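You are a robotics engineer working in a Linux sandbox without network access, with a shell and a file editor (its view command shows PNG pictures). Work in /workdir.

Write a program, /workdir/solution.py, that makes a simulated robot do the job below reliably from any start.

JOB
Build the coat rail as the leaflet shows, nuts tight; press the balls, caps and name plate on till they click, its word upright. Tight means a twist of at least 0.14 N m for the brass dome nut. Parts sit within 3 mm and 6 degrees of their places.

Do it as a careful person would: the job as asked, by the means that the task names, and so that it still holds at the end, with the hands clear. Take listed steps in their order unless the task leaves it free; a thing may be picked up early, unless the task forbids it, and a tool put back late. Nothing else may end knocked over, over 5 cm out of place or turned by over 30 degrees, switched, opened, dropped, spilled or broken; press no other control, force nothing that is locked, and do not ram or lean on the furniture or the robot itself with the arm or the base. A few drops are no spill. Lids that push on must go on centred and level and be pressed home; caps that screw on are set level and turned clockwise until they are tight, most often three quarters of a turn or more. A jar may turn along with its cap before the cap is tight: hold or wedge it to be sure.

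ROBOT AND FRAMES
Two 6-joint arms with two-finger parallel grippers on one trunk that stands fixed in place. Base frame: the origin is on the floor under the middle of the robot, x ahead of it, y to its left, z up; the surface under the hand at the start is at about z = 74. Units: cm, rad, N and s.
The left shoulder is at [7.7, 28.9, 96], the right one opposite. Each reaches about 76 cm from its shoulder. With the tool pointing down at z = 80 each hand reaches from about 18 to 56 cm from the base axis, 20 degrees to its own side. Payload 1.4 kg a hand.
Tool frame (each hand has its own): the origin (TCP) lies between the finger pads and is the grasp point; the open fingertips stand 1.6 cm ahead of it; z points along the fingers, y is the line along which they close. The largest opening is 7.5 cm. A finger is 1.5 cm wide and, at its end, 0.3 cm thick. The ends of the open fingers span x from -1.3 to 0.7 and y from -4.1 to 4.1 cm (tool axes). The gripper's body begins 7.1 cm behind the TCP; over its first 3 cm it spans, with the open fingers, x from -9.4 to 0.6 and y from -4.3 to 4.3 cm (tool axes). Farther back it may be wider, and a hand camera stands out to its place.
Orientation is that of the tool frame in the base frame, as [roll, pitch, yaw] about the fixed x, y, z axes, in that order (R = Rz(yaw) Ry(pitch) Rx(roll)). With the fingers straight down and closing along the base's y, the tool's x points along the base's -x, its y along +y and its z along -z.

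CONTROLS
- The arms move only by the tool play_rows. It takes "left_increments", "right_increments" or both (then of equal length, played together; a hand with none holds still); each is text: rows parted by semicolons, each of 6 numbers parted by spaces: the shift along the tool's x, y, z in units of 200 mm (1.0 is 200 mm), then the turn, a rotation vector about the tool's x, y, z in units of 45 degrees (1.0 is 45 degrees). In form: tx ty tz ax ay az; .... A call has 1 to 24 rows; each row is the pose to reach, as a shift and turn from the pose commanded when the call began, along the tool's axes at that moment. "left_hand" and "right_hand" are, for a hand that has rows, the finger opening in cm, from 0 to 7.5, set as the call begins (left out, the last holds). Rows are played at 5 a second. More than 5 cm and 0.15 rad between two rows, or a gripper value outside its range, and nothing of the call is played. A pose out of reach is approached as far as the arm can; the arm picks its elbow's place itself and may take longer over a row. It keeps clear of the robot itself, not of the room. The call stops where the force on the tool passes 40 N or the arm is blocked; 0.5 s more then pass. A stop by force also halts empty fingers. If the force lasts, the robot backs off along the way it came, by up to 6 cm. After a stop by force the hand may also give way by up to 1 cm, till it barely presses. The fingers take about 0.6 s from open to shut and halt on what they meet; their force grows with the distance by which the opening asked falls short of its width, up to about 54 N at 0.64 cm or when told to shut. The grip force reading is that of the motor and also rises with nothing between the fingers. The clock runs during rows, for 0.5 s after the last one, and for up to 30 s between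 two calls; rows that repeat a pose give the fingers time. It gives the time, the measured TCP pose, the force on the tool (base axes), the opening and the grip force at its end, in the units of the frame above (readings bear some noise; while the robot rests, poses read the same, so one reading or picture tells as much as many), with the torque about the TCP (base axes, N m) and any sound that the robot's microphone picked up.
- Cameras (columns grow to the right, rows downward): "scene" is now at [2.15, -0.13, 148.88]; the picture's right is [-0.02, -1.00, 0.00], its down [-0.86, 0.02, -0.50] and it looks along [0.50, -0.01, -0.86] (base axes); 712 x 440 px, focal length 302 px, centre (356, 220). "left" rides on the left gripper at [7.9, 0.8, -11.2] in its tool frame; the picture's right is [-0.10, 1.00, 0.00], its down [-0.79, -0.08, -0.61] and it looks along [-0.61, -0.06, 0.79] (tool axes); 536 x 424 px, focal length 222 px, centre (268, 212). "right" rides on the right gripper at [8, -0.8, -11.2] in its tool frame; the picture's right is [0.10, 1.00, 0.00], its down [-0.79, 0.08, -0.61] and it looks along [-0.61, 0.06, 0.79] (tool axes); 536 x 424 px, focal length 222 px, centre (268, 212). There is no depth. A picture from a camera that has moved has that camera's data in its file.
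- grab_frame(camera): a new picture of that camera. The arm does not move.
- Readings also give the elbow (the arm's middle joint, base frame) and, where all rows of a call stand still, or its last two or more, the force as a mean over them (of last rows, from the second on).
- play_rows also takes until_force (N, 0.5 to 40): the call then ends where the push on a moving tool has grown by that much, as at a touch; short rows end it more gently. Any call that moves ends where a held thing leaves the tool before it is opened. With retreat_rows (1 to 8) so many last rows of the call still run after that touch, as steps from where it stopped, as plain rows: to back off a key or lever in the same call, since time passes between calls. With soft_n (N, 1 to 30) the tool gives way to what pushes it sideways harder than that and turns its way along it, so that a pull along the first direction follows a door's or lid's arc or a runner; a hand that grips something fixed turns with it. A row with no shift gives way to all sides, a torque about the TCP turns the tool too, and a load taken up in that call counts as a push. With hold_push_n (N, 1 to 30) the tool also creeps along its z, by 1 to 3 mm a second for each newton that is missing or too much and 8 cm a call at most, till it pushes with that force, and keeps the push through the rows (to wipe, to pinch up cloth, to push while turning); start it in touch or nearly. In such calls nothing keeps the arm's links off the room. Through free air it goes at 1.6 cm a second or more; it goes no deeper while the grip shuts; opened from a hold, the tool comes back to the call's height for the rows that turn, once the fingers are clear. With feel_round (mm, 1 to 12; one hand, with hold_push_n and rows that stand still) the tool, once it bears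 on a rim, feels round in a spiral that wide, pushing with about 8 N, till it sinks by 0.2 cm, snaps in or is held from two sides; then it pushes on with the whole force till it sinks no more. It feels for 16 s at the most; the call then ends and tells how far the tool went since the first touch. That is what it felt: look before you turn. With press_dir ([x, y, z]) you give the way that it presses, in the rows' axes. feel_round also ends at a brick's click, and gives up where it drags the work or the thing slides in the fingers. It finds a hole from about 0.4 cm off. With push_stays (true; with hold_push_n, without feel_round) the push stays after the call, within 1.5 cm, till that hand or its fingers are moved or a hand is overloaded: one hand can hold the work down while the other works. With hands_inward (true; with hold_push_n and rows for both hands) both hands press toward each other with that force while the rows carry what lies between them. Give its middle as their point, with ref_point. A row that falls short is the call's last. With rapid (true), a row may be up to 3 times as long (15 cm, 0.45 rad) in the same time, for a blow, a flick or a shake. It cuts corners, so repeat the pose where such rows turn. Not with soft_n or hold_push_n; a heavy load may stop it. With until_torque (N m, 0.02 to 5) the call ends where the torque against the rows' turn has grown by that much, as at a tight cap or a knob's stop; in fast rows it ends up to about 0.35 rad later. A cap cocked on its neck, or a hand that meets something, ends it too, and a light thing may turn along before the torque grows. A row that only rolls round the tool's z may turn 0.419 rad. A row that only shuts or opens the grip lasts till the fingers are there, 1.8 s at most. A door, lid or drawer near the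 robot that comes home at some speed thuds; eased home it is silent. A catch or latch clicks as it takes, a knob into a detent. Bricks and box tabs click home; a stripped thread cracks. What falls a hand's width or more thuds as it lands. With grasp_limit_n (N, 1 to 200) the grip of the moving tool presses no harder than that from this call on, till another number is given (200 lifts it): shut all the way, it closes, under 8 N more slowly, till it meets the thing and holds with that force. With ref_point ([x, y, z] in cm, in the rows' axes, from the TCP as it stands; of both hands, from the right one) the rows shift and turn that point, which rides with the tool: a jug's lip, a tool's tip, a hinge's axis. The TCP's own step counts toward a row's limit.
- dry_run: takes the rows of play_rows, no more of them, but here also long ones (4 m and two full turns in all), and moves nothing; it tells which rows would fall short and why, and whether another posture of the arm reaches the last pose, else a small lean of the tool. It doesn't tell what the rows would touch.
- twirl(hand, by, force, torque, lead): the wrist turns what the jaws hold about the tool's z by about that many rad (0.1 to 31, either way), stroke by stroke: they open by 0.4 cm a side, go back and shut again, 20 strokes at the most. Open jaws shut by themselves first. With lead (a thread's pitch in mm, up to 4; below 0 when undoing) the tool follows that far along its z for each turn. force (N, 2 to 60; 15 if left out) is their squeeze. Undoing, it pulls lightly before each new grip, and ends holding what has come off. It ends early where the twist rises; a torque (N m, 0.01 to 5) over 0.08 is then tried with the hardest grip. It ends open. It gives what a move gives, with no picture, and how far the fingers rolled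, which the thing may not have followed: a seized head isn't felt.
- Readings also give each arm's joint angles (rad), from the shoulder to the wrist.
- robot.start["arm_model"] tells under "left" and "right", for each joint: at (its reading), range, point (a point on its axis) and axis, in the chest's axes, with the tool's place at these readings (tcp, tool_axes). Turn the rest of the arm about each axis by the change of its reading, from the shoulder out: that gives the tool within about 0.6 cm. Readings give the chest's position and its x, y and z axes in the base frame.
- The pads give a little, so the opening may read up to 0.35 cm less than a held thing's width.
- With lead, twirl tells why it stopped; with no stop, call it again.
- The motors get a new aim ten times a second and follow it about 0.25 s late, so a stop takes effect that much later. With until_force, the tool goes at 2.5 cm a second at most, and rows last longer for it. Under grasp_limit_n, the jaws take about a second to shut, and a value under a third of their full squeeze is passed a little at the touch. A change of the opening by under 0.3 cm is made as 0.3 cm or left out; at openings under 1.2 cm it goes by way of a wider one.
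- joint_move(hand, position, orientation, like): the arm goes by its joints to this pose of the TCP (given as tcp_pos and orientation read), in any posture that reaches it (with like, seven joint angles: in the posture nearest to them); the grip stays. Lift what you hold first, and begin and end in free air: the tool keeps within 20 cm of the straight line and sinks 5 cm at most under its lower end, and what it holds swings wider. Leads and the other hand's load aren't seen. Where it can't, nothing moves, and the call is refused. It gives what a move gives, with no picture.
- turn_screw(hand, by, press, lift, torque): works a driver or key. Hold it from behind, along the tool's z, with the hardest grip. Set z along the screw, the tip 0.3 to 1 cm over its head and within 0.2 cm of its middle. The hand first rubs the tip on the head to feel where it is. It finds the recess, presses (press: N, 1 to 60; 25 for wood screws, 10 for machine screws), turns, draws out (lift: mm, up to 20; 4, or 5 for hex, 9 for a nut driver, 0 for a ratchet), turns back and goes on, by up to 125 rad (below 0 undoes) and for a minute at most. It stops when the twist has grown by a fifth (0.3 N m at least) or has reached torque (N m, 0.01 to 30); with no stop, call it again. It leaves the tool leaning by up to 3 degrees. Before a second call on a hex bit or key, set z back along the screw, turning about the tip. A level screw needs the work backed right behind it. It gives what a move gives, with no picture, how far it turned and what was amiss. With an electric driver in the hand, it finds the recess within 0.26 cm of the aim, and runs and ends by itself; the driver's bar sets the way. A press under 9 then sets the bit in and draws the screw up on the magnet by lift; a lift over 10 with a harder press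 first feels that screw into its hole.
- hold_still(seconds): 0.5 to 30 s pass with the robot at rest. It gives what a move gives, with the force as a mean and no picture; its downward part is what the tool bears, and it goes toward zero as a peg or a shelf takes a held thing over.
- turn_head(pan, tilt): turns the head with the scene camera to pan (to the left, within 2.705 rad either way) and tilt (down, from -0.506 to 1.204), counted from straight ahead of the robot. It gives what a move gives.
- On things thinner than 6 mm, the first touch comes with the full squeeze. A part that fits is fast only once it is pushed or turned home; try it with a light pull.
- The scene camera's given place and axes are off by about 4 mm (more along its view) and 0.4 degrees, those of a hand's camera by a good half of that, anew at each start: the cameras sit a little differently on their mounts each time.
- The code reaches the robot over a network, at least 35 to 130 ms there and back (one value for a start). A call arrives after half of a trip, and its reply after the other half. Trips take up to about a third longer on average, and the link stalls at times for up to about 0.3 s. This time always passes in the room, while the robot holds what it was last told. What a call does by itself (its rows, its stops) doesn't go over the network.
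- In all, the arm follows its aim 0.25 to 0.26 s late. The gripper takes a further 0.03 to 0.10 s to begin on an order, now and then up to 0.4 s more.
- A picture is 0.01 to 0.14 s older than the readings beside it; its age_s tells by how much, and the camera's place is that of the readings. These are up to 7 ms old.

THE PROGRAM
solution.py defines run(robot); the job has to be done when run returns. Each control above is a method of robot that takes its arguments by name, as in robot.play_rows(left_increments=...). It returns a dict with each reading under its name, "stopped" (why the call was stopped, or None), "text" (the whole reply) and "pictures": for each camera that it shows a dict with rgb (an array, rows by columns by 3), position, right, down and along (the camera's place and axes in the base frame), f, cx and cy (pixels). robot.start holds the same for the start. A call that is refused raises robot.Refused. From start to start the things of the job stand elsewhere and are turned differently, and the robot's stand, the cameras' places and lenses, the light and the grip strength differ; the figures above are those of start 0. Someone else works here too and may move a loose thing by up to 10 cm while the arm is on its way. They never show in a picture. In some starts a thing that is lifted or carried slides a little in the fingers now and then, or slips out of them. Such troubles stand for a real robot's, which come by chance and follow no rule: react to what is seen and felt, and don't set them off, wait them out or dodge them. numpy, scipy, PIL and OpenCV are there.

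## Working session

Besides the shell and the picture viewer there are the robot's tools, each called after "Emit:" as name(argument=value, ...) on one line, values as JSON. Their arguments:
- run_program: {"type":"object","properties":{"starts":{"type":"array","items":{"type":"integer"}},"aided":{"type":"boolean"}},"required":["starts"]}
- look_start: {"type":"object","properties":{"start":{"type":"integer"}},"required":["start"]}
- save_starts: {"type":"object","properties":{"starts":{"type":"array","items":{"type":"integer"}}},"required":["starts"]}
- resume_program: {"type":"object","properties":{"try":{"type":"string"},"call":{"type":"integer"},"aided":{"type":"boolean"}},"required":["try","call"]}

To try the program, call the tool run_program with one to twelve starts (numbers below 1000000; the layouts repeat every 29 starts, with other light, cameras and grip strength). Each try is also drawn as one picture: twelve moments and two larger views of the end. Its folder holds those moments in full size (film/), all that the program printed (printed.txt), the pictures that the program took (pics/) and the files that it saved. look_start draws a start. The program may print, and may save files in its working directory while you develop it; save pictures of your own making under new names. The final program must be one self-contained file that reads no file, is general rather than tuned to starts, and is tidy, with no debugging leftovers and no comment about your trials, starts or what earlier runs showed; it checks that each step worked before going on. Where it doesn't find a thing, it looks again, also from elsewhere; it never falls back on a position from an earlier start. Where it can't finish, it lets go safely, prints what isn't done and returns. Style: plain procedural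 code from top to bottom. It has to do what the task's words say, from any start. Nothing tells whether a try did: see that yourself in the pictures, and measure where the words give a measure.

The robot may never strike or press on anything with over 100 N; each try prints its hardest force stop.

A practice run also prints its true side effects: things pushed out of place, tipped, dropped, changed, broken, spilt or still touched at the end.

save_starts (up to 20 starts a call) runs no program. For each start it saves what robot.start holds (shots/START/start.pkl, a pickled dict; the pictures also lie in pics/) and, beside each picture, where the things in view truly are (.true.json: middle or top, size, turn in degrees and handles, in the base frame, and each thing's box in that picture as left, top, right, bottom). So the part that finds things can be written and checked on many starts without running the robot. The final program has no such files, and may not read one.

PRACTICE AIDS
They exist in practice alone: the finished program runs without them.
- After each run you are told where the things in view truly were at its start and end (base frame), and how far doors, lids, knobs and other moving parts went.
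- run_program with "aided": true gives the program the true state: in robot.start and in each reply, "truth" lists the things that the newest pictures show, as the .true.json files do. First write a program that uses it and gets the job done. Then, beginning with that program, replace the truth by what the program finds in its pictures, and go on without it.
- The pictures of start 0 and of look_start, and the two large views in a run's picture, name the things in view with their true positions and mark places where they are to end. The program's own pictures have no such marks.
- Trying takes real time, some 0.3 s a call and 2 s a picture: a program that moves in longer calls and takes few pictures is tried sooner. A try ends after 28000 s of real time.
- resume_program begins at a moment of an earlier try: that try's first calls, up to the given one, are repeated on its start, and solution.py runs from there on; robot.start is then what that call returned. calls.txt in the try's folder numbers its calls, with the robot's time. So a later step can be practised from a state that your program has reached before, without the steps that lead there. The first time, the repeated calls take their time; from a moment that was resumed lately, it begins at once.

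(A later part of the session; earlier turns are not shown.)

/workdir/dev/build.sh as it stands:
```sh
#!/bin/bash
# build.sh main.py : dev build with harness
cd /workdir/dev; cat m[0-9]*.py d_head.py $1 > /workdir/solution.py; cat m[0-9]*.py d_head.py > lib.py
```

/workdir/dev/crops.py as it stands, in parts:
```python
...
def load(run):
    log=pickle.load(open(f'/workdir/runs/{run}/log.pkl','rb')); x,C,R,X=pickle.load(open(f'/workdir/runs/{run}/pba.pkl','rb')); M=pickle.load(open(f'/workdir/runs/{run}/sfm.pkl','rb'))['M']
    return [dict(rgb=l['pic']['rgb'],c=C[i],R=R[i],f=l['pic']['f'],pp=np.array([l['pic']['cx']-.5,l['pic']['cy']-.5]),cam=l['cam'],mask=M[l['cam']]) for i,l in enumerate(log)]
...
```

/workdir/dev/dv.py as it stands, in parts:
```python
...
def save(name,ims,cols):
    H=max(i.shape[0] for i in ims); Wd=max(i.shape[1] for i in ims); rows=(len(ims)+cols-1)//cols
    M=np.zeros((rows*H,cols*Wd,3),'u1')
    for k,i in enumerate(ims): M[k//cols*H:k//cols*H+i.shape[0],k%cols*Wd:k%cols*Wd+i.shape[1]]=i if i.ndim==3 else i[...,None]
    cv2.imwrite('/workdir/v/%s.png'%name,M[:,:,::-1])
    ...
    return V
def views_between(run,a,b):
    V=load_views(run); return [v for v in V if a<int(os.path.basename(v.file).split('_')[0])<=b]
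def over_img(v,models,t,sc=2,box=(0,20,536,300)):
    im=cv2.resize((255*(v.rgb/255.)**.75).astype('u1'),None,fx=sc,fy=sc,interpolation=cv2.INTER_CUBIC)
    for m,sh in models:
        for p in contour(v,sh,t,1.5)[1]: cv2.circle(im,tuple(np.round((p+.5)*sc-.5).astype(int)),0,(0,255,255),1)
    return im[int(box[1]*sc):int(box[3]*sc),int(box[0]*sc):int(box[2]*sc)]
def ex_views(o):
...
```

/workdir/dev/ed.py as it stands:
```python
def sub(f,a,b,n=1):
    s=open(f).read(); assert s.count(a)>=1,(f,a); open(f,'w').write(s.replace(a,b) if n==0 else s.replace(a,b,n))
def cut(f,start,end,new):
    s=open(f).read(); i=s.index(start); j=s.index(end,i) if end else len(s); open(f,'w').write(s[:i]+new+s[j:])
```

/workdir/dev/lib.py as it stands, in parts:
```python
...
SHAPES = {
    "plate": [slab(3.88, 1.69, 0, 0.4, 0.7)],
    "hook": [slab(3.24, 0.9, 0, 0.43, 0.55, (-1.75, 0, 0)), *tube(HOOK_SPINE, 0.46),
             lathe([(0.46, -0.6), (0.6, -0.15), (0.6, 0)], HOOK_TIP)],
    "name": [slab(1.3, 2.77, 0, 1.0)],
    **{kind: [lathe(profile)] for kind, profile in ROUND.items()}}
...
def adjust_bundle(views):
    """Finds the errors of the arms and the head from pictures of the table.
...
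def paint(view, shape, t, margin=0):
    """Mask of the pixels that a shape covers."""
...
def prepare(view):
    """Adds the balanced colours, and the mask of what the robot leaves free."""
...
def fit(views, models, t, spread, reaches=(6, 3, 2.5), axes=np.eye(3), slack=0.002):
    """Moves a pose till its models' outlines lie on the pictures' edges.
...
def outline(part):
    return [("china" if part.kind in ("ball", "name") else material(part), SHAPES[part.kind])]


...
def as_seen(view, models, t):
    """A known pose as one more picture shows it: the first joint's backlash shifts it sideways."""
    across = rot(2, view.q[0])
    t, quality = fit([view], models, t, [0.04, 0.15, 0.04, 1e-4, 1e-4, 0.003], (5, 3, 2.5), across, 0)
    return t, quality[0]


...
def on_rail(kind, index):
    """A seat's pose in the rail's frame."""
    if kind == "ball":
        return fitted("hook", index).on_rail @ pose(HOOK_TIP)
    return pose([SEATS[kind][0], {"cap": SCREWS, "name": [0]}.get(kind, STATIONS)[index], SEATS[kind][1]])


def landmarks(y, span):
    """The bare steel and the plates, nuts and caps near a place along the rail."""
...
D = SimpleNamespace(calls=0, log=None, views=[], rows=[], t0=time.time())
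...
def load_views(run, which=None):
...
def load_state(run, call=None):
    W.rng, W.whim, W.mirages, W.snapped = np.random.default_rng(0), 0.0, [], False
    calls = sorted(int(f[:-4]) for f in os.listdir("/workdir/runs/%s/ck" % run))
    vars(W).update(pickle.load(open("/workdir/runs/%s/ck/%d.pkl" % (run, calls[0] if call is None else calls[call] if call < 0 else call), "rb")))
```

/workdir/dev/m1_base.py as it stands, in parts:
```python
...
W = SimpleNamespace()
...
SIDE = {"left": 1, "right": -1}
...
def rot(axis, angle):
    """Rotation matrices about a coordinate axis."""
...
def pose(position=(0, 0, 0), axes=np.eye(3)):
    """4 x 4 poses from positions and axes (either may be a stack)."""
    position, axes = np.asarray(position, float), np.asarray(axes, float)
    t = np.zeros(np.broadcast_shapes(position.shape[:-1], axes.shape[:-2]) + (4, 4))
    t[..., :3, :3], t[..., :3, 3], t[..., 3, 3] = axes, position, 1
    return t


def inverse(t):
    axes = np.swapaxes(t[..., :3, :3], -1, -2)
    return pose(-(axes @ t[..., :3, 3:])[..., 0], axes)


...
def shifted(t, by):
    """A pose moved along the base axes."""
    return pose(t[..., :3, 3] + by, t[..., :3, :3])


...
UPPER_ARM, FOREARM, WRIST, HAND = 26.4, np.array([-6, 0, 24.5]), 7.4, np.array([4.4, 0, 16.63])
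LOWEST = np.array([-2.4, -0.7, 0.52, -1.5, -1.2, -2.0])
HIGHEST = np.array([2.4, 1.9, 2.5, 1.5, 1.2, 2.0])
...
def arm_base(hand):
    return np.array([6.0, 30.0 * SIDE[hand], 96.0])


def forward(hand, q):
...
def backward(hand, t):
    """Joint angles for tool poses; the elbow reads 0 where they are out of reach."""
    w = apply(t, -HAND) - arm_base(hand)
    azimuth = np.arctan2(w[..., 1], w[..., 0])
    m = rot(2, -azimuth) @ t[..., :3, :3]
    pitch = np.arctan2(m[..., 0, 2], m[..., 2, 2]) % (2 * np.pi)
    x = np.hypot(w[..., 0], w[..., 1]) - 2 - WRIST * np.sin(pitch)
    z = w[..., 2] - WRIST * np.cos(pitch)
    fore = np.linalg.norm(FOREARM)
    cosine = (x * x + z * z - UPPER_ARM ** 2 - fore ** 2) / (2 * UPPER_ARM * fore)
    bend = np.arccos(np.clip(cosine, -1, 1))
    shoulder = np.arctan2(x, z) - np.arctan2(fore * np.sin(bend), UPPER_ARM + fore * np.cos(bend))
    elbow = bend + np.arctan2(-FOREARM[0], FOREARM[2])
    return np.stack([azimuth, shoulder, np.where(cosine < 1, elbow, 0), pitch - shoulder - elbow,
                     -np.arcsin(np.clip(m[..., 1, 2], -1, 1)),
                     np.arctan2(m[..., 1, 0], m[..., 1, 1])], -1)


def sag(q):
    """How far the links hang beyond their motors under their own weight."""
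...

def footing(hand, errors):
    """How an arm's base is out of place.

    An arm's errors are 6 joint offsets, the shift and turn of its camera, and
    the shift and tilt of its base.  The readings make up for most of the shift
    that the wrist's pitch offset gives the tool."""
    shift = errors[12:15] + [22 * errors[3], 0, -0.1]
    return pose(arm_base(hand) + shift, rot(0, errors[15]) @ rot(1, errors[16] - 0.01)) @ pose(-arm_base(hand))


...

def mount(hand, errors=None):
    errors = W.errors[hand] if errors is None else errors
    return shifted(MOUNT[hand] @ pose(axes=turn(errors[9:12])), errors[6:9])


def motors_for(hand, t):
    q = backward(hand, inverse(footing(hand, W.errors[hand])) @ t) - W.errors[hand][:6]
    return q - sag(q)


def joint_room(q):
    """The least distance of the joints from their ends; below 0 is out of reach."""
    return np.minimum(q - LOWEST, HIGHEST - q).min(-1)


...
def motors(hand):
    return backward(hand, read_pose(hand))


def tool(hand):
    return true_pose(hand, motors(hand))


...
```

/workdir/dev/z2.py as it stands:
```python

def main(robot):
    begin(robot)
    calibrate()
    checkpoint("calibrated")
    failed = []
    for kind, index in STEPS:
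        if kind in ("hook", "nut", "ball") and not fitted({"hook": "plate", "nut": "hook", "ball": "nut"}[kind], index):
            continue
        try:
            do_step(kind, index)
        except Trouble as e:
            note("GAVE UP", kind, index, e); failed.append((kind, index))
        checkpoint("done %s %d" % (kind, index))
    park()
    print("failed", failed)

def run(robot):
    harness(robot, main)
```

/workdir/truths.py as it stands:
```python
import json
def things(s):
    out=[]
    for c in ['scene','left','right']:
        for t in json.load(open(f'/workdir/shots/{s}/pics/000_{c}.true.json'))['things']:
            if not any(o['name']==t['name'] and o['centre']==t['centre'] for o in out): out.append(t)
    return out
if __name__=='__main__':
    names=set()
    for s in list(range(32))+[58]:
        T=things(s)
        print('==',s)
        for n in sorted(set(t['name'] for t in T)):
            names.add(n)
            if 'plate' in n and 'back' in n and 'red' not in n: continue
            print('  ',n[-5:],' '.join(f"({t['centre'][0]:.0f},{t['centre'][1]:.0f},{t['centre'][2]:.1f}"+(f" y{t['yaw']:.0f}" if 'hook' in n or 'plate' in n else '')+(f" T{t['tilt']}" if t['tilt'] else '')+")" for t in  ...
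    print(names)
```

View /workdir/v/a.png

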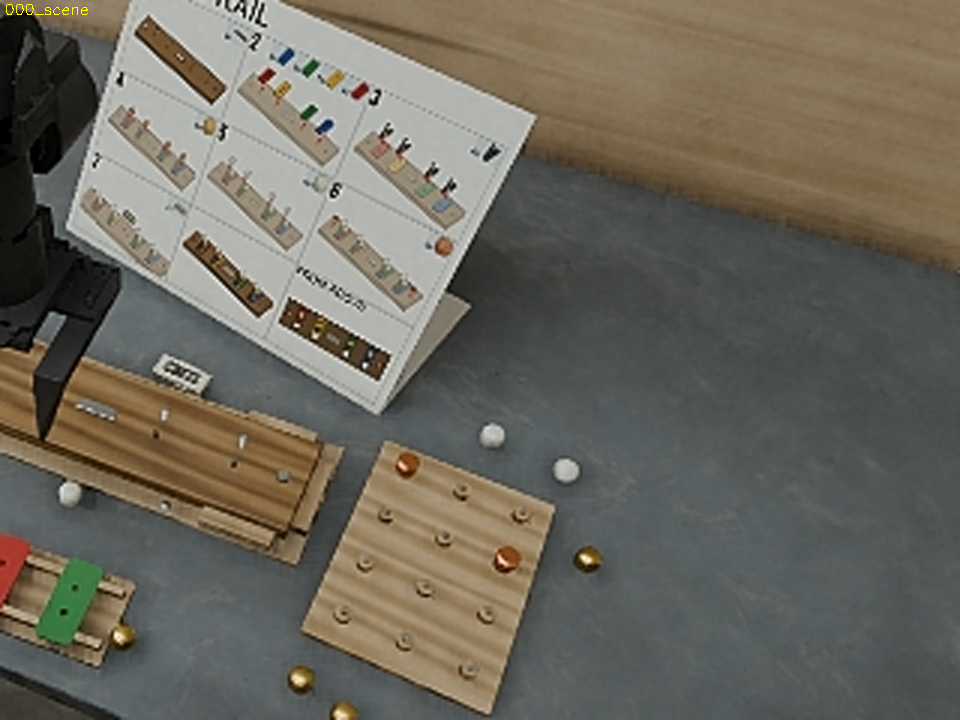

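```bash
cd /workdir/dev; export OMP_NUM_THREADS=1 OPENBLAS_NUM_THREADS=1; cat > /tmp/a.py <<'E'
import sys; sys.path.insert(0,'/workdir/dev')
from dv import *
for run in ('023_start3','032_start3','023_start4','032_start4'):
    load_state(run)
    for h in SIDE: e=W.errors[h]; print(run,h,(e[:6]*1e3).round(0),e[6:9].round(2),(e[9:12]*1e3).round(1),e[12:15].round(2),(e[15:]*1e3).round(1))
    print(W.rail[:3,3])
E
python3 /tmp/a.py; grep -h bundle ../runs/023_start3/log.txt ../runs/032_start3/log.txt | cut -c1-230; ls ../runs/032_start3/pics | sort -n | sed -n '1,5p;300,310p'; ls ../runs/032_start3/pics | wc -l; du -sh ../runs; df -h /workdir | tail -1
```

```text
023_start3 left [   1.  -12.    6. -147.    6.  -67.] [-0.02  0.06  0.42] [-1.8 -1.1 -1.3] [-2.66  0.37  0.08] [ 0.3 -4.6]
023_start3 right [ -5.  -5.   1. -16.  -9. -15.] [-0.12 -0.18  0.04] [0.4 0.4 0.8] [ 0.41 -0.07 -0.29] [3.2 2.2]
[49.628 24.69  76.6  ]
032_start3 left [   2.  -13.    1. -143.    8.  -67.] [0.03 0.07 0.34] [-2.  -0.8 -1. ] [-0.01  0.28  0.06] [ 1. -1.]
032_start3 right [ -5.  -7.  -6.  -7. -10. -15.] [-0.12 -0.19  0.18] [-0.1  0.7  1.1] [ 0.08 -0.19 -0.1 ] [-0.2  2.6]
[49.346 24.851 76.672]
023_start4 left [ -8.  -2.  -3.  40. -29.  15.] [-0.13  0.13 -0.16] [3.1 1.3 0.7] [0.87 0.09 0.05] [-1.1  3.7]
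023_start4 right [ 1.  4.  4. 24. -4. 17.] [ 0.16  0.27 -0.4 ] [-1.8 -0.6 -1.2] [ 0.8   0.02 -0.  ] [-0.4 -6.7]
[53.91  25.045 76.6  ]
032_start4 left [ -5.  -4.  -0.  39. -32.  17.] [-0.15  0.15 -0.18] [2.6 0.6 0. ] [ 0.06 -0.12 -0.  ] [-1.4  2.3]
032_start4 right [-1.  0.  5. 25. -6. 16.] [ 0.15  0.24 -0.34] [-2.3 -0.3 -0.9] [ 0.24  0.07 -0.02] [-1.7 -5.4]
[53.987 25.234 76.677]
[68 98] bundle 329 [(14, np.float64(-0.02)), (26, np.float64(0.01)), (64, np.float64(0.01))] [55 17 36 34 37 61 44 39 63 35 46 39 26 42 31 39 44 12  2 13 28 28 31 39 21 48 33 33 21 30 17] 0.233 {'left': array([ 0.001, -0.012,  0.0
[68 98] bundle 298 [(19, np.float64(0.0)), (15, np.float64(0.03)), (57, np.float64(-0.0))] [56 22 24 11 31 40 29 47 52 23 29 32 21 36 23 30 35 13  3 45 22 46 29 48 25 50 33 39 20 18 29] 0.239 {'left': array([ 0.002, -0.013,  0.001
000_left.json
000_left.png
000_right.json
000_right.png
000_scene.json
557_left.png
560_scene.json
560_scene.png
562_left.json
562_left.png
564_left.json
564_left.png
566_left.json
566_left.png
568_left.json
568_left.png
2086
5.8G	../runs
/dev/vda        252G  7.6G   74G  10% /
```

```bash
cd /workdir/dev; export OMP_NUM_THREADS=1 OPENBLAS_NUM_THREADS=1; python3 - <<'E'
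import pickle,glob,os
for r in ('032_start3','032_start13'):
    m=pickle.load(open('/workdir/runs/%s/views.pkl'%r,'rb')); f=sorted(glob.glob('/workdir/runs/%s/pics/*.png'%r),key=lambda f:int(os.path.basename(f).split('_')[0]))
    print(len(m),len(f),[os.path.basename(x) for x in f[:6]+f[-4:]], [x['camera'] for x in m[:4]])
E
grep -c grab_frame ../runs/032_start3/calls.txt; sed -n 790,796p ../runs/032_start3/calls.txt | cut -c1-100; cat m2_vision.py
```

```text
1040 1043 ['000_scene.png', '000_left.png', '000_right.png', '006_scene.png', '009_left.png', '011_left.png', '3342_left.png', '3345_left.png', '3347_left.png', '3349_left.png'] ['scene', 'left', 'left', 'left']
558 561 ['000_scene.png', '000_left.png', '000_right.png', '006_scene.png', '009_left.png', '011_left.png', '2613_left.png', '2670_left.png', '2672_left.png', '2674_left.png'] ['scene', 'left', 'left', 'left']
1040
790 1174.2 s grab_frame
791 1175.0 s play_rows
792 1175.1 s grab_frame
793 1176.0 s play_rows
794 1176.1 s grab_frame
795 1176.9 s play_rows
796 1177.7 s play_rows


# ---------------------------------------------------------------- pictures

GRIPPER_OUTLINE = np.array([[90, 424], [78, 285], [190, 166], [350, 166], [480, 295], [460, 424]])


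def head_pose(view, error):
    return pose(view.given[:3, 3] + error[:3], turn(error[3:]) @ view.given[:3, :3])


def grab(camera):
    """A new picture with its camera's true pose."""
    picture = W.robot.grab_frame(camera=camera)["pictures"][camera]
    view = SimpleNamespace(camera=camera, rgb=picture["rgb"], f=picture["f"], swivel=0.0,
                           centre=np.array([picture["cx"], picture["cy"]]) - 0.5)
    if camera == "scene":
        axes = Rotation.from_matrix(np.c_[picture["right"], picture["down"], picture["along"]])
        view.given = pose(picture["position"], axes.as_matrix())
        view.pose = head_pose(view, W.head_error)
        view.arms = [[arm_base(hand), W.reply[hand + "_elbow"], *apply(tool(hand), [-HAND - WRIST * UP, -HAND / 3])]
                     for hand in SIDE]
    else:
        view.q, view.gap = motors(camera), gap(camera)
        view.tool = true_pose(camera, view.q)
        view.pose = view.tool @ mount(camera)
    return view


def project(view, points):
    """Pixel places of points; those behind the camera land far outside."""
    local = (np.asarray(points, float) - view.pose[:3, 3]) @ view.pose[:3, :3]
    depth = local[..., 2:]
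    return np.where(depth > 1, local[..., :2] / np.maximum(depth, 1) * view.f + view.centre, -999.0)


def rays(view, pixels):
    flat = (np.asarray(pixels, float) - view.centre) / view.f
    return unit(flat @ view.pose[:3, :2].T + view.pose[:3, 2])


def at_height(view, pixels, z):
    """Where the rays of these pixels meet a level plane."""
    ray, origin = rays(view, pixels), view.pose[:3, 3]
    return origin + ray * ((z - origin[2]) / np.minimum(ray[..., 2], -1e-3))[..., None]


def sample(image, pixels, method=cv2.INTER_LINEAR):
    """The image's values at these pixel places, 0 outside it."""
    pixels = np.asarray(pixels, np.float32)
    if not pixels.size:
        return np.zeros(pixels.shape[:-1] + image.shape[2:], image.dtype)
    values = cv2.remap(image, pixels.reshape(-1, pixels.shape[-2], 2), None, method)
    return values.reshape(pixels.shape[:-1] + image.shape[2:])


def level_grid(frame, half_x, half_y, step):
    """Points of a frame's xy plane, with x along the rows and y along the columns."""
    x, y = np.meshgrid(np.arange(-half_x, half_x + step / 2, step),
                       np.arange(-half_y, half_y + step / 2, step), indexing="ij")
    return frame[:3, 3] + x[..., None] * frame[:3, 0] + y[..., None] * frame[:3, 1]


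def unhidden(view):
    """Mask of the pixels that the hand's own gripper cannot cover."""
    mask = np.ones(view.rgb.shape[:2], np.uint8)
    if view.camera != "scene":
        cv2.fillPoly(mask, [GRIPPER_OUTLINE], 0)
    return mask
```

```bash
cd /workdir/dev; export OMP_NUM_THREADS=1 OPENBLAS_NUM_THREADS=1; python3 - <<'E'
from ed import *
cut('dv.py','def views_between','def over_img','''def views_between(run,a,b):
    calls=[int(l.split()[0]) for l in open('/workdir/runs/%s/calls.txt'%run) if 'grab_frame' in l]
    n=len(pickle.load(open('/workdir/runs/%s/views.pkl'%run,'rb'))); calls=calls[len(calls)-n:]
    V=load_views(run,[i for i,c in enumerate(calls) if a<c<=b])
    for v,c in zip(V,[c for c in calls if a<c<=b]): v.call=c
    return V
''')
E
cat > /tmp/a.py <<'E'
import sys; sys.path.insert(0,'/workdir/dev')
from dv import *
run='032_start3'; ims=[]
for call,kind in ((794,'hook'),(1970,'nut'),(1996,'nut'),(2013,'nut')):
    load_state(run,call); v=prepare(views_between(run,call-3,call)[-1]); part=W.held
    models=landmarks(-14.5,13); seen,q=as_seen(v,models,W.rail); 
    im=over_img(v,models,seen,3,(130,40,380,250)); im2=over_img(v,outline(part),v.tool@part.in_hand,3,(130,40,380,250)); ims.append(np.maximum(im,im2)); print((seen-W.rail)[:3,3],q)
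save('a',ims,2)
E
python3 /tmp/a.py
```

```text
[-0.12  -0.369  0.036] 0.2482400938453767
[-0.006 -0.043 -0.079] 0.105114990349648
[ 0.014 -0.223 -0.042] 0.21477428959539088
[-0.149 -0.406 -0.067] 0.21339288160566297
```

View /workdir/v/a.png

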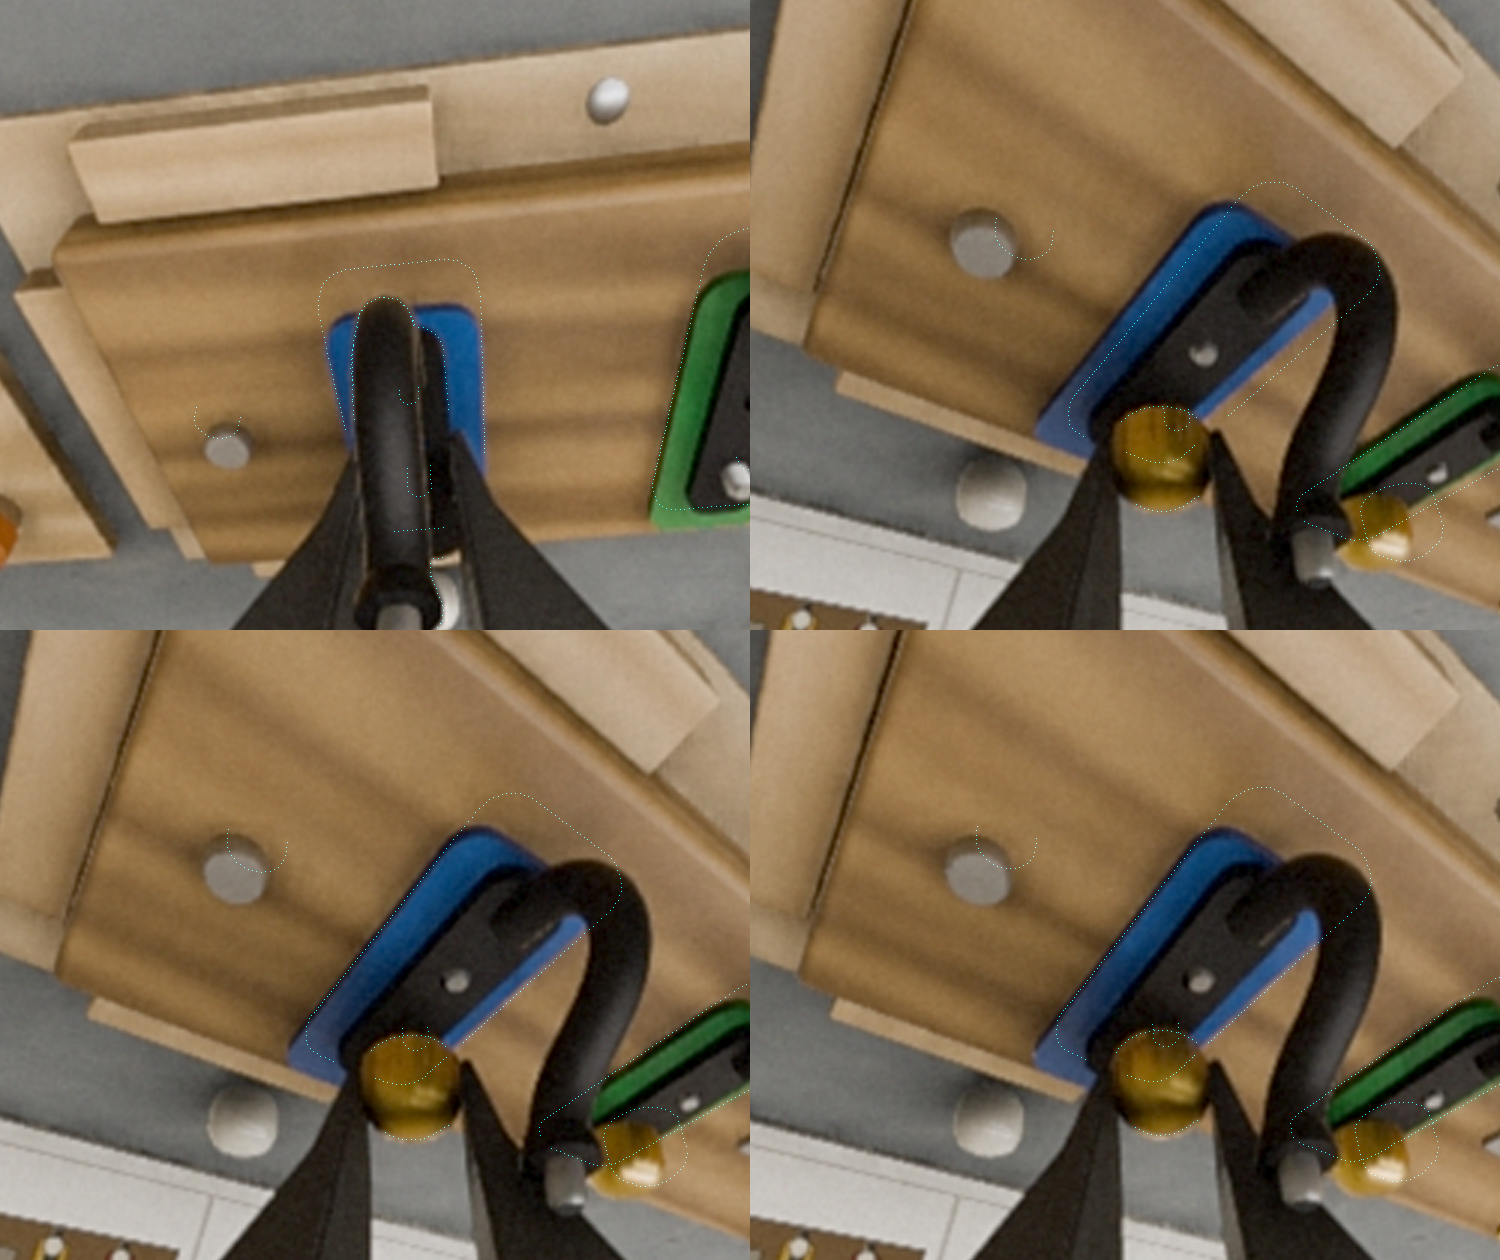

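```bash
cd /workdir/dev; export OMP_NUM_THREADS=1 OPENBLAS_NUM_THREADS=1; cat k0.py | head -40; cat > /tmp/a.py <<'E'
import sys; sys.path.insert(0,'/workdir/dev')
from dv import *
for run in ('032_start3','032_start4'):
  for c in sorted(int(f[:-4]) for f in os.listdir('/workdir/runs/%s/ck'%run))[:40:3]:
    load_state(run,c); print(c,W.held.kind if W.held else '',motors('left'),np.array(W.reply['left_joint angles']))
E
python3 /tmp/a.py
```

```text
import numpy as np, pickle, time, os, sys, cv2
from scipy.spatial.transform import Rotation as Rot
SIDE={'left':1,'right':-1}
LO=np.array([-2.5,-1.53,0.035,-1.535,-1.53,-2.059]); HI=np.array([2.5,2.05,3.05,1.535,1.53,2.059])
def rot(ax,a):
    a=np.asarray(a,float); c,s=np.cos(a),np.sin(a); M=np.zeros(a.shape+(3,3)); i,j=(ax+1)%3,(ax+2)%3
    M[...,ax,ax]=1; M[...,i,i]=c; M[...,j,j]=c; M[...,i,j]=-s; M[...,j,i]=s
    return M
def joints(r,h):
    q=r[h+'_joint angles']; s=SIDE[h]
    return np.array([-s*q[0],q[1],q[3],q[4],-s*(q[5]-np.pi/2),-s*q[6]])
def fk(h,a):
    a=np.asarray(a,float)
    R=rot(2,a[...,0]); p=np.array([6,30*SIDE[h],96.])+R@[2.,0,0]
    R=R@rot(1,a[...,1]); p=p+R@[0,0,26.4]
    R=R@rot(1,a[...,2]); p=p+R@[-6,0,24.5]
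    R=R@rot(1,a[...,3]); p=p+R@[0,0,7.4]
    R=R@rot(0,a[...,4])@rot(2,a[...,5])
    return p+R@[4.4,0,16.63],R
def ik(h,p,R):
    W=p-R@[4.4,0,16.63]-[6,30*SIDE[h],96.]
    az=np.arctan2(W[...,1],W[...,0]); M=rot(2,-az)@R
    t=np.arctan2(M[...,0,2],M[...,2,2])%(2*np.pi); b5=-np.arcsin(np.clip(M[...,1,2],-1,1)); b6=np.arctan2(M[...,1,0],M[...,1,1])
    x=np.hypot(W[...,0],W[...,1])-2-7.4*np.sin(t); z=W[...,2]-7.4*np.cos(t)
    L1,L2=26.4,np.hypot(6,24.5)
    c=(x*x+z*z-L1*L1-L2*L2)/(2*L1*L2); e=np.arccos(np.clip(c,-1,1))
    q2=np.arctan2(x,z)-np.arctan2(L2*np.sin(e),L1+L2*np.cos(e)); q3=e+np.arctan2(6,24.5)
    a=np.stack([az,q2,q3,t-q2-q3,b5,b6],-1)
    return a,(c<0.995)&np.all((a>LO)&(a<HI),-1)
def pose(r,h):
    return np.array(r[h+'_tcp_pos'],float), Rot.from_euler('xyz',r[h+'_orientation']).as_matrix()
def down(yaw=0,pitch=0):
    return rot(2,yaw)@rot(1,-pitch)@np.diag([-1.,1,-1])
STD=('clock','left_','right_','chest','head pan','left joints allow','right joints allow')
def extra(r): return [l for l in r['text'].split('\n') if not l.startswith(STD)]
def rows_text(p0,R0,poses):
    return ';'.join(' '.join('%.5f'%x for x in np.r_[R0.T@(p-p0)/20,Rot.from_matrix(R0.T@R).as_rotvec()/(np.pi/4)]) for p,R in poses)
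68  [ 1.589  0.253  1.509  1.259 -0.006  0.001] [-1.588  0.255  0.     1.508  1.26   1.58   0.   ]
147 plate [0.024 0.94  1.177 1.002 0.006 0.093] [-0.023  0.942  0.     1.173  1.004  1.566 -0.093]
227  [-0.241  0.434  2.213  0.066 -0.443 -1.591] [0.241 0.435 0.    2.211 0.066 2.012 1.592]
493 plate [-0.449  0.781  1.523  0.477 -0.224 -0.329] [0.449 0.782 0.    1.524 0.478 1.794 0.328]
593  [ 0.43   0.888  1.314  0.681  0.239 -1.297] [-0.429  0.888  0.     1.314  0.681  1.332  1.299]
716 hook [-0.312  0.597  1.937  0.084 -0.219 -0.193] [0.312 0.597 0.    1.936 0.086 1.791 0.192]
866 hook [-0.408  1.184  0.693  1.29  -0.067 -0.337] [0.407 1.185 0.    0.691 1.292 1.637 0.337]
1147 hook [-0.402  1.213  0.635  1.328 -0.062 -0.333] [0.401 1.211 0.    0.635 1.326 1.632 0.333]
1422 hook [-0.395  1.211  0.622  1.331 -0.053 -0.324] [0.396 1.213 0.    0.62  1.333 1.625 0.325]
1621  [-0.293  0.985  0.994  0.897 -0.008 -1.11 ] [0.293 0.986 0.    0.993 0.897 1.578 1.11 ]
1733 nut [ 0.035  1.003  1.038  1.139 -0.141 -0.764] [-0.035  1.002  0.     1.04   1.136  1.71   0.764]
1914  [-0.375  0.736  1.5    0.564  0.105  1.424] [ 0.375  0.737  0.     1.499  0.564  1.466 -1.424]
2013 nut [-0.434  1.124  0.799  1.225 -0.325 -1.045] [0.435 1.126 0.    0.798 1.225 1.897 1.045]
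2303  [-0.187  0.56   1.873 -0.062  0.316 -0.639] [ 0.187  0.56   0.     1.873 -0.061  1.253  0.639]
67  [ 1.595  0.254  1.506  1.263 -0.009 -0.001] [-1.595  0.255  0.     1.503  1.265  1.58   0.   ]
146 plate [0.049 0.926 1.177 0.803 0.055 0.034] [-0.049  0.925  0.     1.176  0.803  1.517 -0.035]
224  [-0.034  0.67   1.748 -0.023  0.145 -0.221] [ 0.035  0.67   0.     1.749 -0.023  1.426  0.222]
311 hook [0.221 0.776 1.453 0.522 0.106 0.182] [-0.222  0.777  0.     1.45   0.525  1.466 -0.183]
378  [0.018 0.613 1.729 0.282 0.434 0.768] [-0.017  0.614  0.     1.728  0.283  1.136 -0.77 ]
481 hook [-0.417  0.764  1.516  0.332 -0.174 -0.404] [0.417 0.763 0.    1.517 0.332 1.745 0.403]
586  [0.096 0.776 1.38  0.622 0.237 1.325] [-0.096  0.775  0.     1.382  0.621  1.333 -1.326]
728 nut [-0.194  1.07   0.872  1.068 -0.119 -1.085] [0.194 1.07  0.    0.873 1.068 1.689 1.086]
828  [-0.252  0.711  1.463  0.438  0.374  1.452] [ 0.251  0.71   0.     1.464  0.436  1.197 -1.45 ]
1051 ball [0.22  0.777 1.19  0.957 0.069 0.194] [-0.22   0.777  0.     1.192  0.955  1.503 -0.194]
1124  [-0.193  0.879  1.027  1.092 -0.103  1.099] [ 0.194  0.88   0.     1.026  1.093  1.676 -1.098]
1250 ball [1.626 0.255 1.514 1.217 0.029 0.006] [-1.627  0.255  0.     1.515  1.216  1.543 -0.007]
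1332  [ 0.515  0.745  1.523  0.263  0.215 -0.194] [-0.515  0.745  0.     1.522  0.264  1.356  0.194]
1472 name [-0.059  0.918  1.209  0.947  0.364  1.482] [ 0.059  0.918  0.     1.208  0.948  1.206 -1.482]
```

```bash
cd /workdir/dev; export OMP_NUM_THREADS=1 OPENBLAS_NUM_THREADS=1; cat > t51.py <<'E'
from dv import *
import re
for run in sys.argv[1:]:
  L=open('/workdir/runs/%s/log.txt'%run).read(); seen=set()
  for kind,k,call in re.findall(r'CHECKPOINT hover (\w+) (\d) call (\d+)',L):
    call=int(call)
    if kind in('ball',) or (kind,k) in seen: continue
    seen.add((kind,k))
    load_state(run,call); v=prepare(views_between(run,call-3,call)[-1]); part=W.held
    v.free &= 1 - paint(v, SHAPES[kind], v.tool@part.in_hand, 3)
    models=landmarks(on_rail(kind,int(k))[1,3],16)
    best=max((fit([v],models,shifted(W.rail,[dx,dy,0]),[.5,.5,.5,1e-4,1e-4,.005],(8,5,3,2.5),slack=0) for dx in (-.7,0,.7) for dy in (-.4,0,.4)),key=lambda r:r[1][0])
    print(run[-7:],kind,k,v.q.round(2),(best[0]-W.rail)[:3,3].round(2),best[1].round(2))
E
python3 t51.py 032_start3 032_start4
```

```text
_start3 plate 0 [0.19 0.94 1.17 0.98 0.02 0.25] [ 0.24  0.3  -0.01] [0.52]
_start3 plate 1 [0.02 0.94 1.18 1.   0.01 0.09] [ 0.33  0.05 -0.04] [0.49]
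_start3 plate 2 [-0.25  1.05  0.98  1.11 -0.05 -0.18] [ 0.47 -0.31 -0.03] [0.48]
_start3 plate 3 [-0.4   1.15  0.78  1.2  -0.07 -0.33] [ 1.02 -0.4  -0.05] [0.59]
_start3 hook 0 [0.22 0.66 1.72 0.42 0.1  0.27] [ 0.05  0.31 -0.07] [0.47]
_start3 hook 1 [0.03 0.62 1.8  0.36 0.   0.08] [ 0.11  0.21 -0.16] [0.46]
_start3 hook 2 [-0.31  0.6   1.94  0.08 -0.22 -0.19] [ 0.08 -0.12 -0.2 ] [0.41]
_start3 hook 3 [-0.41  1.13  0.8   1.2  -0.07 -0.33] [ 0.83 -0.37  0.04] [0.56]
_start3 nut 0 [ 0.2   1.03  0.97  1.14 -0.12 -0.6 ] [0.46 0.07 0.13] [0.56]
_start3 nut 1 [ 0.04  1.    1.04  1.14 -0.14 -0.76] [ 0.49 -0.08 -0.01] [0.44]
_start3 nut 2 [-0.28  0.95  1.12  1.02 -0.3  -0.89] [ 0.34 -0.28  0.02] [0.4]
_start3 nut 3 [-0.43  1.12  0.81  1.22 -0.32 -1.05] [ 0.73 -0.49  0.02] [0.4]
_start4 plate 0 [0.21 0.95 1.14 0.81 0.07 0.18] [0.01 0.08 0.02] [0.52]
_start4 plate 1 [0.05 0.93 1.18 0.8  0.05 0.03] [ 0.28  0.26 -0.37] [0.54]
_start4 plate 2 [-0.22  1.01  1.02  0.9  -0.   -0.24] [ 0.05 -0.04  0.02] [0.5]
_start4 plate 3 [-0.36  1.15  0.74  1.03 -0.01 -0.36] [ 0.31  0.01 -0.16] [0.58]
_start4 hook 0 [0.22 0.78 1.45 0.52 0.11 0.18] [-0.03 -0.04 -0.01] [0.55]
_start4 hook 1 [0.04 0.91 1.19 0.83 0.03 0.01] [ 0.04 -0.08 -0.04] [0.52]
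_start4 hook 2 [-0.22  0.97  1.08  0.88 -0.01 -0.25] [0.1  0.05 0.03] [0.55]
_start4 hook 3 [-0.42  0.76  1.52  0.33 -0.17 -0.4 ] [ 0.08  0.11 -0.07] [0.5]
_start4 nut 0 [ 0.23  1.04  0.93  0.98 -0.07 -0.66] [0.02 0.15 0.08] [0.51]
_start4 nut 1 [ 0.07  1.    1.01  0.97 -0.09 -0.82] [-0.03  0.04  0.13] [0.42]
_start4 nut 2 [-0.19  1.07  0.87  1.07 -0.12 -1.08] [ 0.18 -0.03  0.12] [0.5]
_start4 nut 3 [-0.44  0.88  1.28  0.55 -0.33 -0.73] [0.14 0.07 0.07] [0.38]
_start4 cap 0 [0.44 0.74 1.63 0.28 0.59 0.82] [ 0.   -0.03 -0.06] [0.33]
_start4 cap 1 [ 0.55  1.11  0.93  0.55 -0.52 -0.73] [ 0.05  1.22 -0.16] [0.34]
_start4 name 0 [-0.06  0.92  1.21  0.95  0.36  1.48] [ 0.01  0.03 -0.01] [0.5]
```

```bash
cd /workdir/dev; export OMP_NUM_THREADS=1 OPENBLAS_NUM_THREADS=1; cat > t51.py <<'E'
from dv import *
import re,glob
out=[]
for d in sorted(glob.glob('/workdir/runs/%s_start*'%sys.argv[1])):
  run=d.split('/')[-1]
  L=open('/workdir/runs/%s/log.txt'%run).read(); seen=set()
  for kind,k,call in re.findall(r'CHECKPOINT hover (\w+) (\d) call (\d+)',L):
    call=int(call)
    if kind in('ball','cap') or (kind,k) in seen: continue
    seen.add((kind,k))
    load_state(run,call); v=prepare(views_between(run,call-3,call)[-1]); part=W.held
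    v.free &= 1 - paint(v, SHAPES[kind], v.tool@part.in_hand, 3)
    models=landmarks(on_rail(kind,int(k))[1,3],16)
    best=max((fit([v],models,shifted(W.rail,[dx,dy,0]),[.5,.5,.15,1e-4,1e-4,.005],(8,5,3,2.5),slack=0) for dx in (-.5,0,.6) for dy in (0,)),key=lambda r:r[1][0])
    out.append(dict(run=run,kind=kind,k=k,hand=v.camera,q=v.q,e=W.errors[v.camera],d=rot(2,-v.q[0])@(best[0]-W.rail)[:3,3],Q=best[1][0]))
pickle.dump(out,open('/tmp/t51_%s.pkl'%sys.argv[1],'wb'))
E
python3 t51.py 032 & python3 t51.py 029; wait; cat > /tmp/a.py <<'E'
import pickle,numpy as np
O=[o for r in ('029','032') for o in pickle.load(open('/tmp/t51_%s.pkl'%r,'rb')) if o['Q']>.33]
for run,hand in sorted({(o['run'],o['hand']) for o in O},key=lambda k:[o['e'][3] for o in O if (o['run'],o['hand'])==k][0]):
    S=[o for o in O if (o['run'],o['hand'])==(run,hand)]
    if len(S)<4: continue
    print(run[4:],hand[0],'e4 %4.0f e5 %4.0f'%tuple(S[0]['e'][3:5]*1e3),' '.join('%.2f:%+.2f'%(o['q'][2],o['d'][0]) for o in sorted(S,key=lambda o:o['q'][2])[:9]), '| rest %+.2f'%np.mean([o['d'][0] for o in S if o['q'][2]>1.3] or [9]))
E
python3 /tmp/a.py
```

```text
start3 l e4 -143 e5    8 0.78:+1.10 0.80:+0.91 0.81:+0.87 0.97:+0.47 0.98:+0.53 1.04:+0.48 1.12:+0.40 1.17:+0.29 1.18:+0.33 | rest +0.12
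start13 l e4  -77 e5  -18 0.79:+0.26 0.90:+0.34 0.91:+0.14 0.95:+0.31 1.05:+0.14 1.15:+0.11 1.16:+0.25 1.16:+0.14 1.19:+0.10 | rest +0.04
start28 l e4  -38 e5  -12 1.01:+0.08 1.04:+0.05 1.14:+0.22 1.46:+0.14 1.52:+0.16 1.56:+0.07 1.70:+0.03 1.71:+0.14 1.86:+0.13 | rest +0.11
start14 l e4  -34 e5  -14 0.83:+0.11 0.94:+0.07 0.98:+0.08 0.99:+0.03 1.02:+0.13 1.03:+0.04 1.15:+0.13 1.17:+0.03 1.35:+0.07 | rest +0.05
start21 l e4  -20 e5  -32 0.71:+0.15 0.80:+0.12 0.82:+0.03 0.88:+0.06 0.92:+0.03 0.94:+0.10 1.03:+0.03 1.09:-0.00 1.10:+0.07 | rest -0.04
start25 l e4  -19 e5   17 0.67:+0.11 0.80:+0.12 0.82:+0.14 0.83:+0.09 0.85:+0.10 0.85:+0.02 0.87:-0.04 0.93:+0.05 1.07:+0.05 | rest +0.03
start12 l e4  -17 e5  -49 0.90:+0.03 0.95:+0.07 0.97:+0.08 1.10:+0.07 1.12:+0.09 1.14:+0.01 1.16:+0.04 1.16:-0.08 1.19:+0.11 | rest +0.00
start8 l e4  -13 e5  -28 0.88:+0.06 0.95:+0.11 0.96:+0.07 1.09:+0.08 1.10:+0.01 1.11:-0.07 1.12:+0.06 1.15:+0.01 1.21:+0.08 | rest +0.03
start24 l e4  -13 e5   33 0.81:-0.01 1.11:+0.03 1.24:+0.05 1.25:+0.05 1.26:+0.00 1.40:+0.07 1.51:+0.05 1.53:+0.03 1.56:+0.02 | rest +0.04
start26 l e4  -10 e5  -12 0.82:+0.04 1.07:-0.03 1.08:-0.02 1.21:+0.00 1.35:+0.04 1.50:+0.06 1.50:+0.03 1.58:+0.10 1.61:+0.06 | rest +0.03
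start2 l e4    1 e5   -7 1.08:+0.04 1.09:+0.10 1.23:+0.07 1.24:+0.02 1.33:+0.12 1.49:+0.02 1.50:+0.16 1.63:+0.00 1.65:+0.04 | rest +0.07
start23 l e4   13 e5  -22 1.09:+0.10 1.09:+0.08 1.16:+0.12 1.17:+0.08 1.18:+0.09 1.22:-0.03 1.25:+0.08 1.36:+0.00 1.40:+0.02 | rest +0.06
start7 l e4   15 e5   13 1.20:+0.06 1.20:-0.02 1.28:+0.07 1.30:+0.02 1.45:-0.01 1.46:+0.05 1.55:+0.07 1.63:+0.06 1.72:+0.03 | rest +0.02
start27 l e4   15 e5    0 0.78:+0.07 0.84:+0.08 0.88:+0.13 0.95:+0.07 0.96:+0.09 0.97:+0.09 1.02:+0.10 1.06:+0.10 1.13:-0.02 | rest +9.00
start6 l e4   17 e5   15 0.98:+0.05 1.00:+0.05 1.02:+0.04 1.14:+0.10 1.20:+0.08 1.20:+0.06 1.21:-0.09 1.23:+0.14 1.27:+0.03 | rest +0.06
start20 l e4   19 e5   -9 0.66:+0.09 0.83:+0.00 0.92:+0.06 1.01:+0.09 1.01:+0.04 1.02:-0.02 1.02:+0.05 1.65:-0.02 | rest -0.02
start1 l e4   21 e5   19 0.63:+0.20 0.66:+0.11 0.89:+0.05 0.94:+0.06 0.96:+0.04 1.01:-0.17 1.15:+0.05 1.18:-0.02 1.18:+0.05 | rest -0.00
start22 l e4   25 e5   -3 0.66:+0.07 0.67:+0.05 0.90:+0.07 0.97:+0.01 1.10:+0.11 1.15:+0.00 1.19:+0.03 1.23:+0.03 1.30:+0.12 | rest +0.06
start0 l e4   29 e5  -10 0.58:+0.22 0.66:+0.25 0.77:+0.16 0.89:+0.16 0.96:+0.13 0.97:+0.14 0.98:+0.16 1.00:+0.12 1.08:+0.08 | rest +9.00
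start4 l e4   39 e5  -32 0.74:+0.28 0.87:+0.19 0.93:+0.05 1.01:-0.03 1.02:+0.05 1.08:+0.08 1.14:+0.03 1.18:+0.08 1.19:+0.04 | rest -0.01
start11 l e4   50 e5  -24 0.88:+0.07 1.00:+0.16 1.07:+0.08 1.22:+0.03 1.24:-0.01 1.25:+0.08 1.29:+0.06 1.34:+0.02 1.55:+0.05 | rest +0.02
start5 l e4   58 e5   30 0.83:+0.18 1.05:-0.06 1.23:+0.06 1.26:+0.04 1.34:+0.02 1.37:+0.01 1.39:+0.06 1.63:+0.02 1.65:+0.03 | rest +0.02
```

```bash
cd /workdir/dev; export OMP_NUM_THREADS=1 OPENBLAS_NUM_THREADS=1; cp m1_base.py old/m1_base_032.py; python3 - <<'E'
from ed import *
cut('m1_base.py','def footing(hand, errors):','def mount(hand','''def offset(errors):
    """How far an arm seems shifted as a whole.

    An arm's errors are 6 joint offsets, the shift and turn of its camera, and
    the shift and tilt of its base.  The readings make up for most of the shift
    that the wrist's pitch offset gives the tool."""
    return errors[12:15] + [22 * errors[3], 0, -0.1]


def footing(hand, errors):
    tilt = rot(0, errors[15]) @ rot(1, errors[16] - 0.01)
    return pose(arm_base(hand) + offset(errors), tilt) @ pose(-arm_base(hand))


def folded(q, errors, undo=False):
    """Joint angles with the elbow bent by what the offset takes from the reach, the more so the straighter it is."""
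    lack = (offset(errors) @ rot(2, q[..., 0])[..., :1])[..., 0] ** 2 / 51.6 ** 2
    bend = q[..., 2] - STRAIGHT
    share = np.sin(bend / 2) ** 2 + 1e-9
    if undo:
        root = np.sqrt(np.maximum((share + lack) ** 2 - 4 * lack, 0))
        share = (share + lack + root) / 2 * (root > 0.7 * np.sqrt(lack)) * (bend > 0)
    else:
        share = np.minimum(share + lack / share - lack, 1)
    return q + (2 * np.arcsin(np.sqrt(share)) - bend)[..., None] * [0, -0.49, 1, -0.51, 0, 0]


def true_pose(hand, q, errors=None):
    """The tool's true pose at these motor angles."""
    errors = W.errors[hand] if errors is None else errors
    q = folded(q, errors) + errors[:6]
    return footing(hand, errors) @ forward(hand, q + sag(q))


''')
cut('m1_base.py','def motors_for(hand, t):','def joint_room','''def motors_for(hand, t):
    errors = W.errors[hand]
    q = backward(hand, inverse(footing(hand, errors)) @ t)
    return folded(q - sag(q) - errors[:6], errors, undo=True)


''')
sub('m1_base.py','LOWEST = np','STRAIGHT = np.arctan2(-FOREARM[0], FOREARM[2])\nLOWEST = np')
sub('m1_base.py','elbow = bend + np.arctan2(-FOREARM[0], FOREARM[2])','elbow = bend + STRAIGHT')
E
./build.sh z2.py; cat > t52.py <<'E'
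"""recalibrate offline, then hover residuals"""
from dv import *
import re,glob,lib
def recal(run):
    load_state(run); n=len([l for l in open('/workdir/runs/%s/calls.txt'%run) if 'grab_frame' in l and int(l.split()[0])<=min(int(f[:-4]) for f in os.listdir('/workdir/runs/%s/ck'%run))])
    V=load_views(run,range(n)); W.errors={h:np.zeros(17) for h in SIDE}; W.head_error=np.zeros(6)
    D.log=open('/dev/null','w'); prepare(V[0]); adjust_bundle(V)
    near=[prepare(v) for v in V[1::2]]
    for v in near: v.tool=true_pose(v.camera,v.q)
    W.rail=fit(near,landmarks(0,30),W.rail,[0.5,0.5,0.15,1e-3,1e-3,0.02],(10,6,4,2.5),slack=5e-4)[0]
    return W.errors,W.rail
if __name__=='__main__':
 for run in sys.argv[1:]:
  errors,rail=recal(run); e=errors['left']; print(run,(e[:6]*1e3).round(0),e[6:9].round(2),e[12:15].round(2),(e[15:]*1e3).round(1),rail[:3,3])
  L=open('/workdir/runs/%s/log.txt'%run).read(); out=[]
  for kind,k,call in re.findall(r'CHECKPOINT hover (\w+) (\d) call (\d+)',L):
    call=int(call)
    if kind in('ball','cap') or (run=='032_start3' and call>2000): continue
    load_state(run,call); v=views_between(run,call-3,call)[-1]; part=W.held; W.errors,W.rail=errors,rail
    if v.camera!='left': continue
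    v.tool=true_pose(v.camera,v.q); v.pose=v.tool@mount(v.camera); prepare(v)
    v.free &= 1 - paint(v, SHAPES[kind], v.tool@part.in_hand, 3)
    models=landmarks(on_rail(kind,int(k))[1,3],16)
    best=max((fit([v],models,shifted(W.rail,[dx,dy,0]),[.5,.5,.15,1e-4,1e-4,.005],(8,5,3,2.5),slack=0) for dx in (-1.2,-.6,0,.6) for dy in (0,)),key=lambda r:r[1][0])
    if best[1][0]>.33: out.append((v.q[2],(rot(2,-v.q[0])@(best[0]-W.rail)[:3,3])[0]))
  print(' '.join('%.2f:%+.2f'%o for o in sorted(out)[:22]))
E
python3 t52.py 032_start3 032_start4 & python3 t52.py 032_start13 029_start0 032_start1; wait
```

```text
032_start3 [   1.  -16.    9. -150.    8.  -66.] [-0.04  0.08  0.2 ] [0.54 0.16 0.03] [ 0.8 -0.3] [49.44  24.772 76.644]
0.48:-0.98 0.64:+0.39 0.69:+0.42 0.69:+0.44 0.76:+0.56 0.78:+0.45 0.79:+0.38 0.80:+0.36 0.80:+0.33 0.81:+0.25 0.82:+0.21 0.97:+0.11 0.98:+0.24 1.04:+0.16 1.12:+0.26 1.17:+0.18 1.18:+0.22 1.52:+0.66 1.72:+0.12 1.80:+0.14 1.94:+0.14
032_start4 [ -6.  -4.   0.  39. -32.  17.] [-0.15  0.15 -0.19] [-0.06 -0.16  0.02] [-2.   2.8] [53.821 25.148 76.667]
0.74:+0.21 0.86:+0.15 0.87:+0.16 0.87:+0.14 0.93:+0.03 1.01:-0.05 1.02:+0.04 1.08:+0.07 1.14:+0.02 1.18:+0.08 1.19:+0.03 1.21:+0.05 1.21:+0.01 1.21:+0.02 1.28:+0.09 1.45:-0.04 1.52:+0.03
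032_start13 [   2.   -1.    3.  -85.  -20. -125.] [-0.14 -0.01 -0.05] [ 0.02 -0.    0.04] [  0.2 -11.1] [49.098 19.939 76.663]
0.79:+0.13 0.90:+0.17 0.91:+0.06 0.95:+0.14 1.05:+0.14 1.12:+0.31 1.13:+0.32 1.15:+0.14 1.15:+0.26 1.15:+0.29 1.16:+0.27 1.16:+0.28 1.16:+0.11 1.16:+0.26 1.16:+0.26 1.17:+0.26 1.17:+0.31 1.18:+0.27 1.18:+0.28 1.18:+0.28 1.18:+0.26 1.19:+0.26
029_start0 [  2.  -5.   4.  30. -10.  11.] [-0.17 -0.25  0.4 ] [ 0.24  0.04 -0.15] [ 3.4 -3.4] [54.115 10.351 76.692]
0.58:+0.07 0.66:+0.18 0.77:+0.09 0.89:+0.14 0.96:+0.10 0.97:+0.11 0.98:+0.13 1.00:+0.10 1.08:+0.07 1.12:+0.15 1.14:+0.08 1.23:+0.14 1.23:+0.11
032_start1 [ 2. -2. 12. 21. 20. 10.] [-0.01 -0.01  0.2 ] [0.32 0.05 0.02] [ 1.4 -4. ] [53.899 19.775 76.54 ]
0.63:+0.08 0.66:+0.03 0.89:+0.02 0.94:+0.05 0.96:+0.03 1.01:-0.19 1.15:+0.04 1.18:-0.03 1.18:+0.05 1.19:+0.03 1.26:-0.04 1.33:-0.00
```

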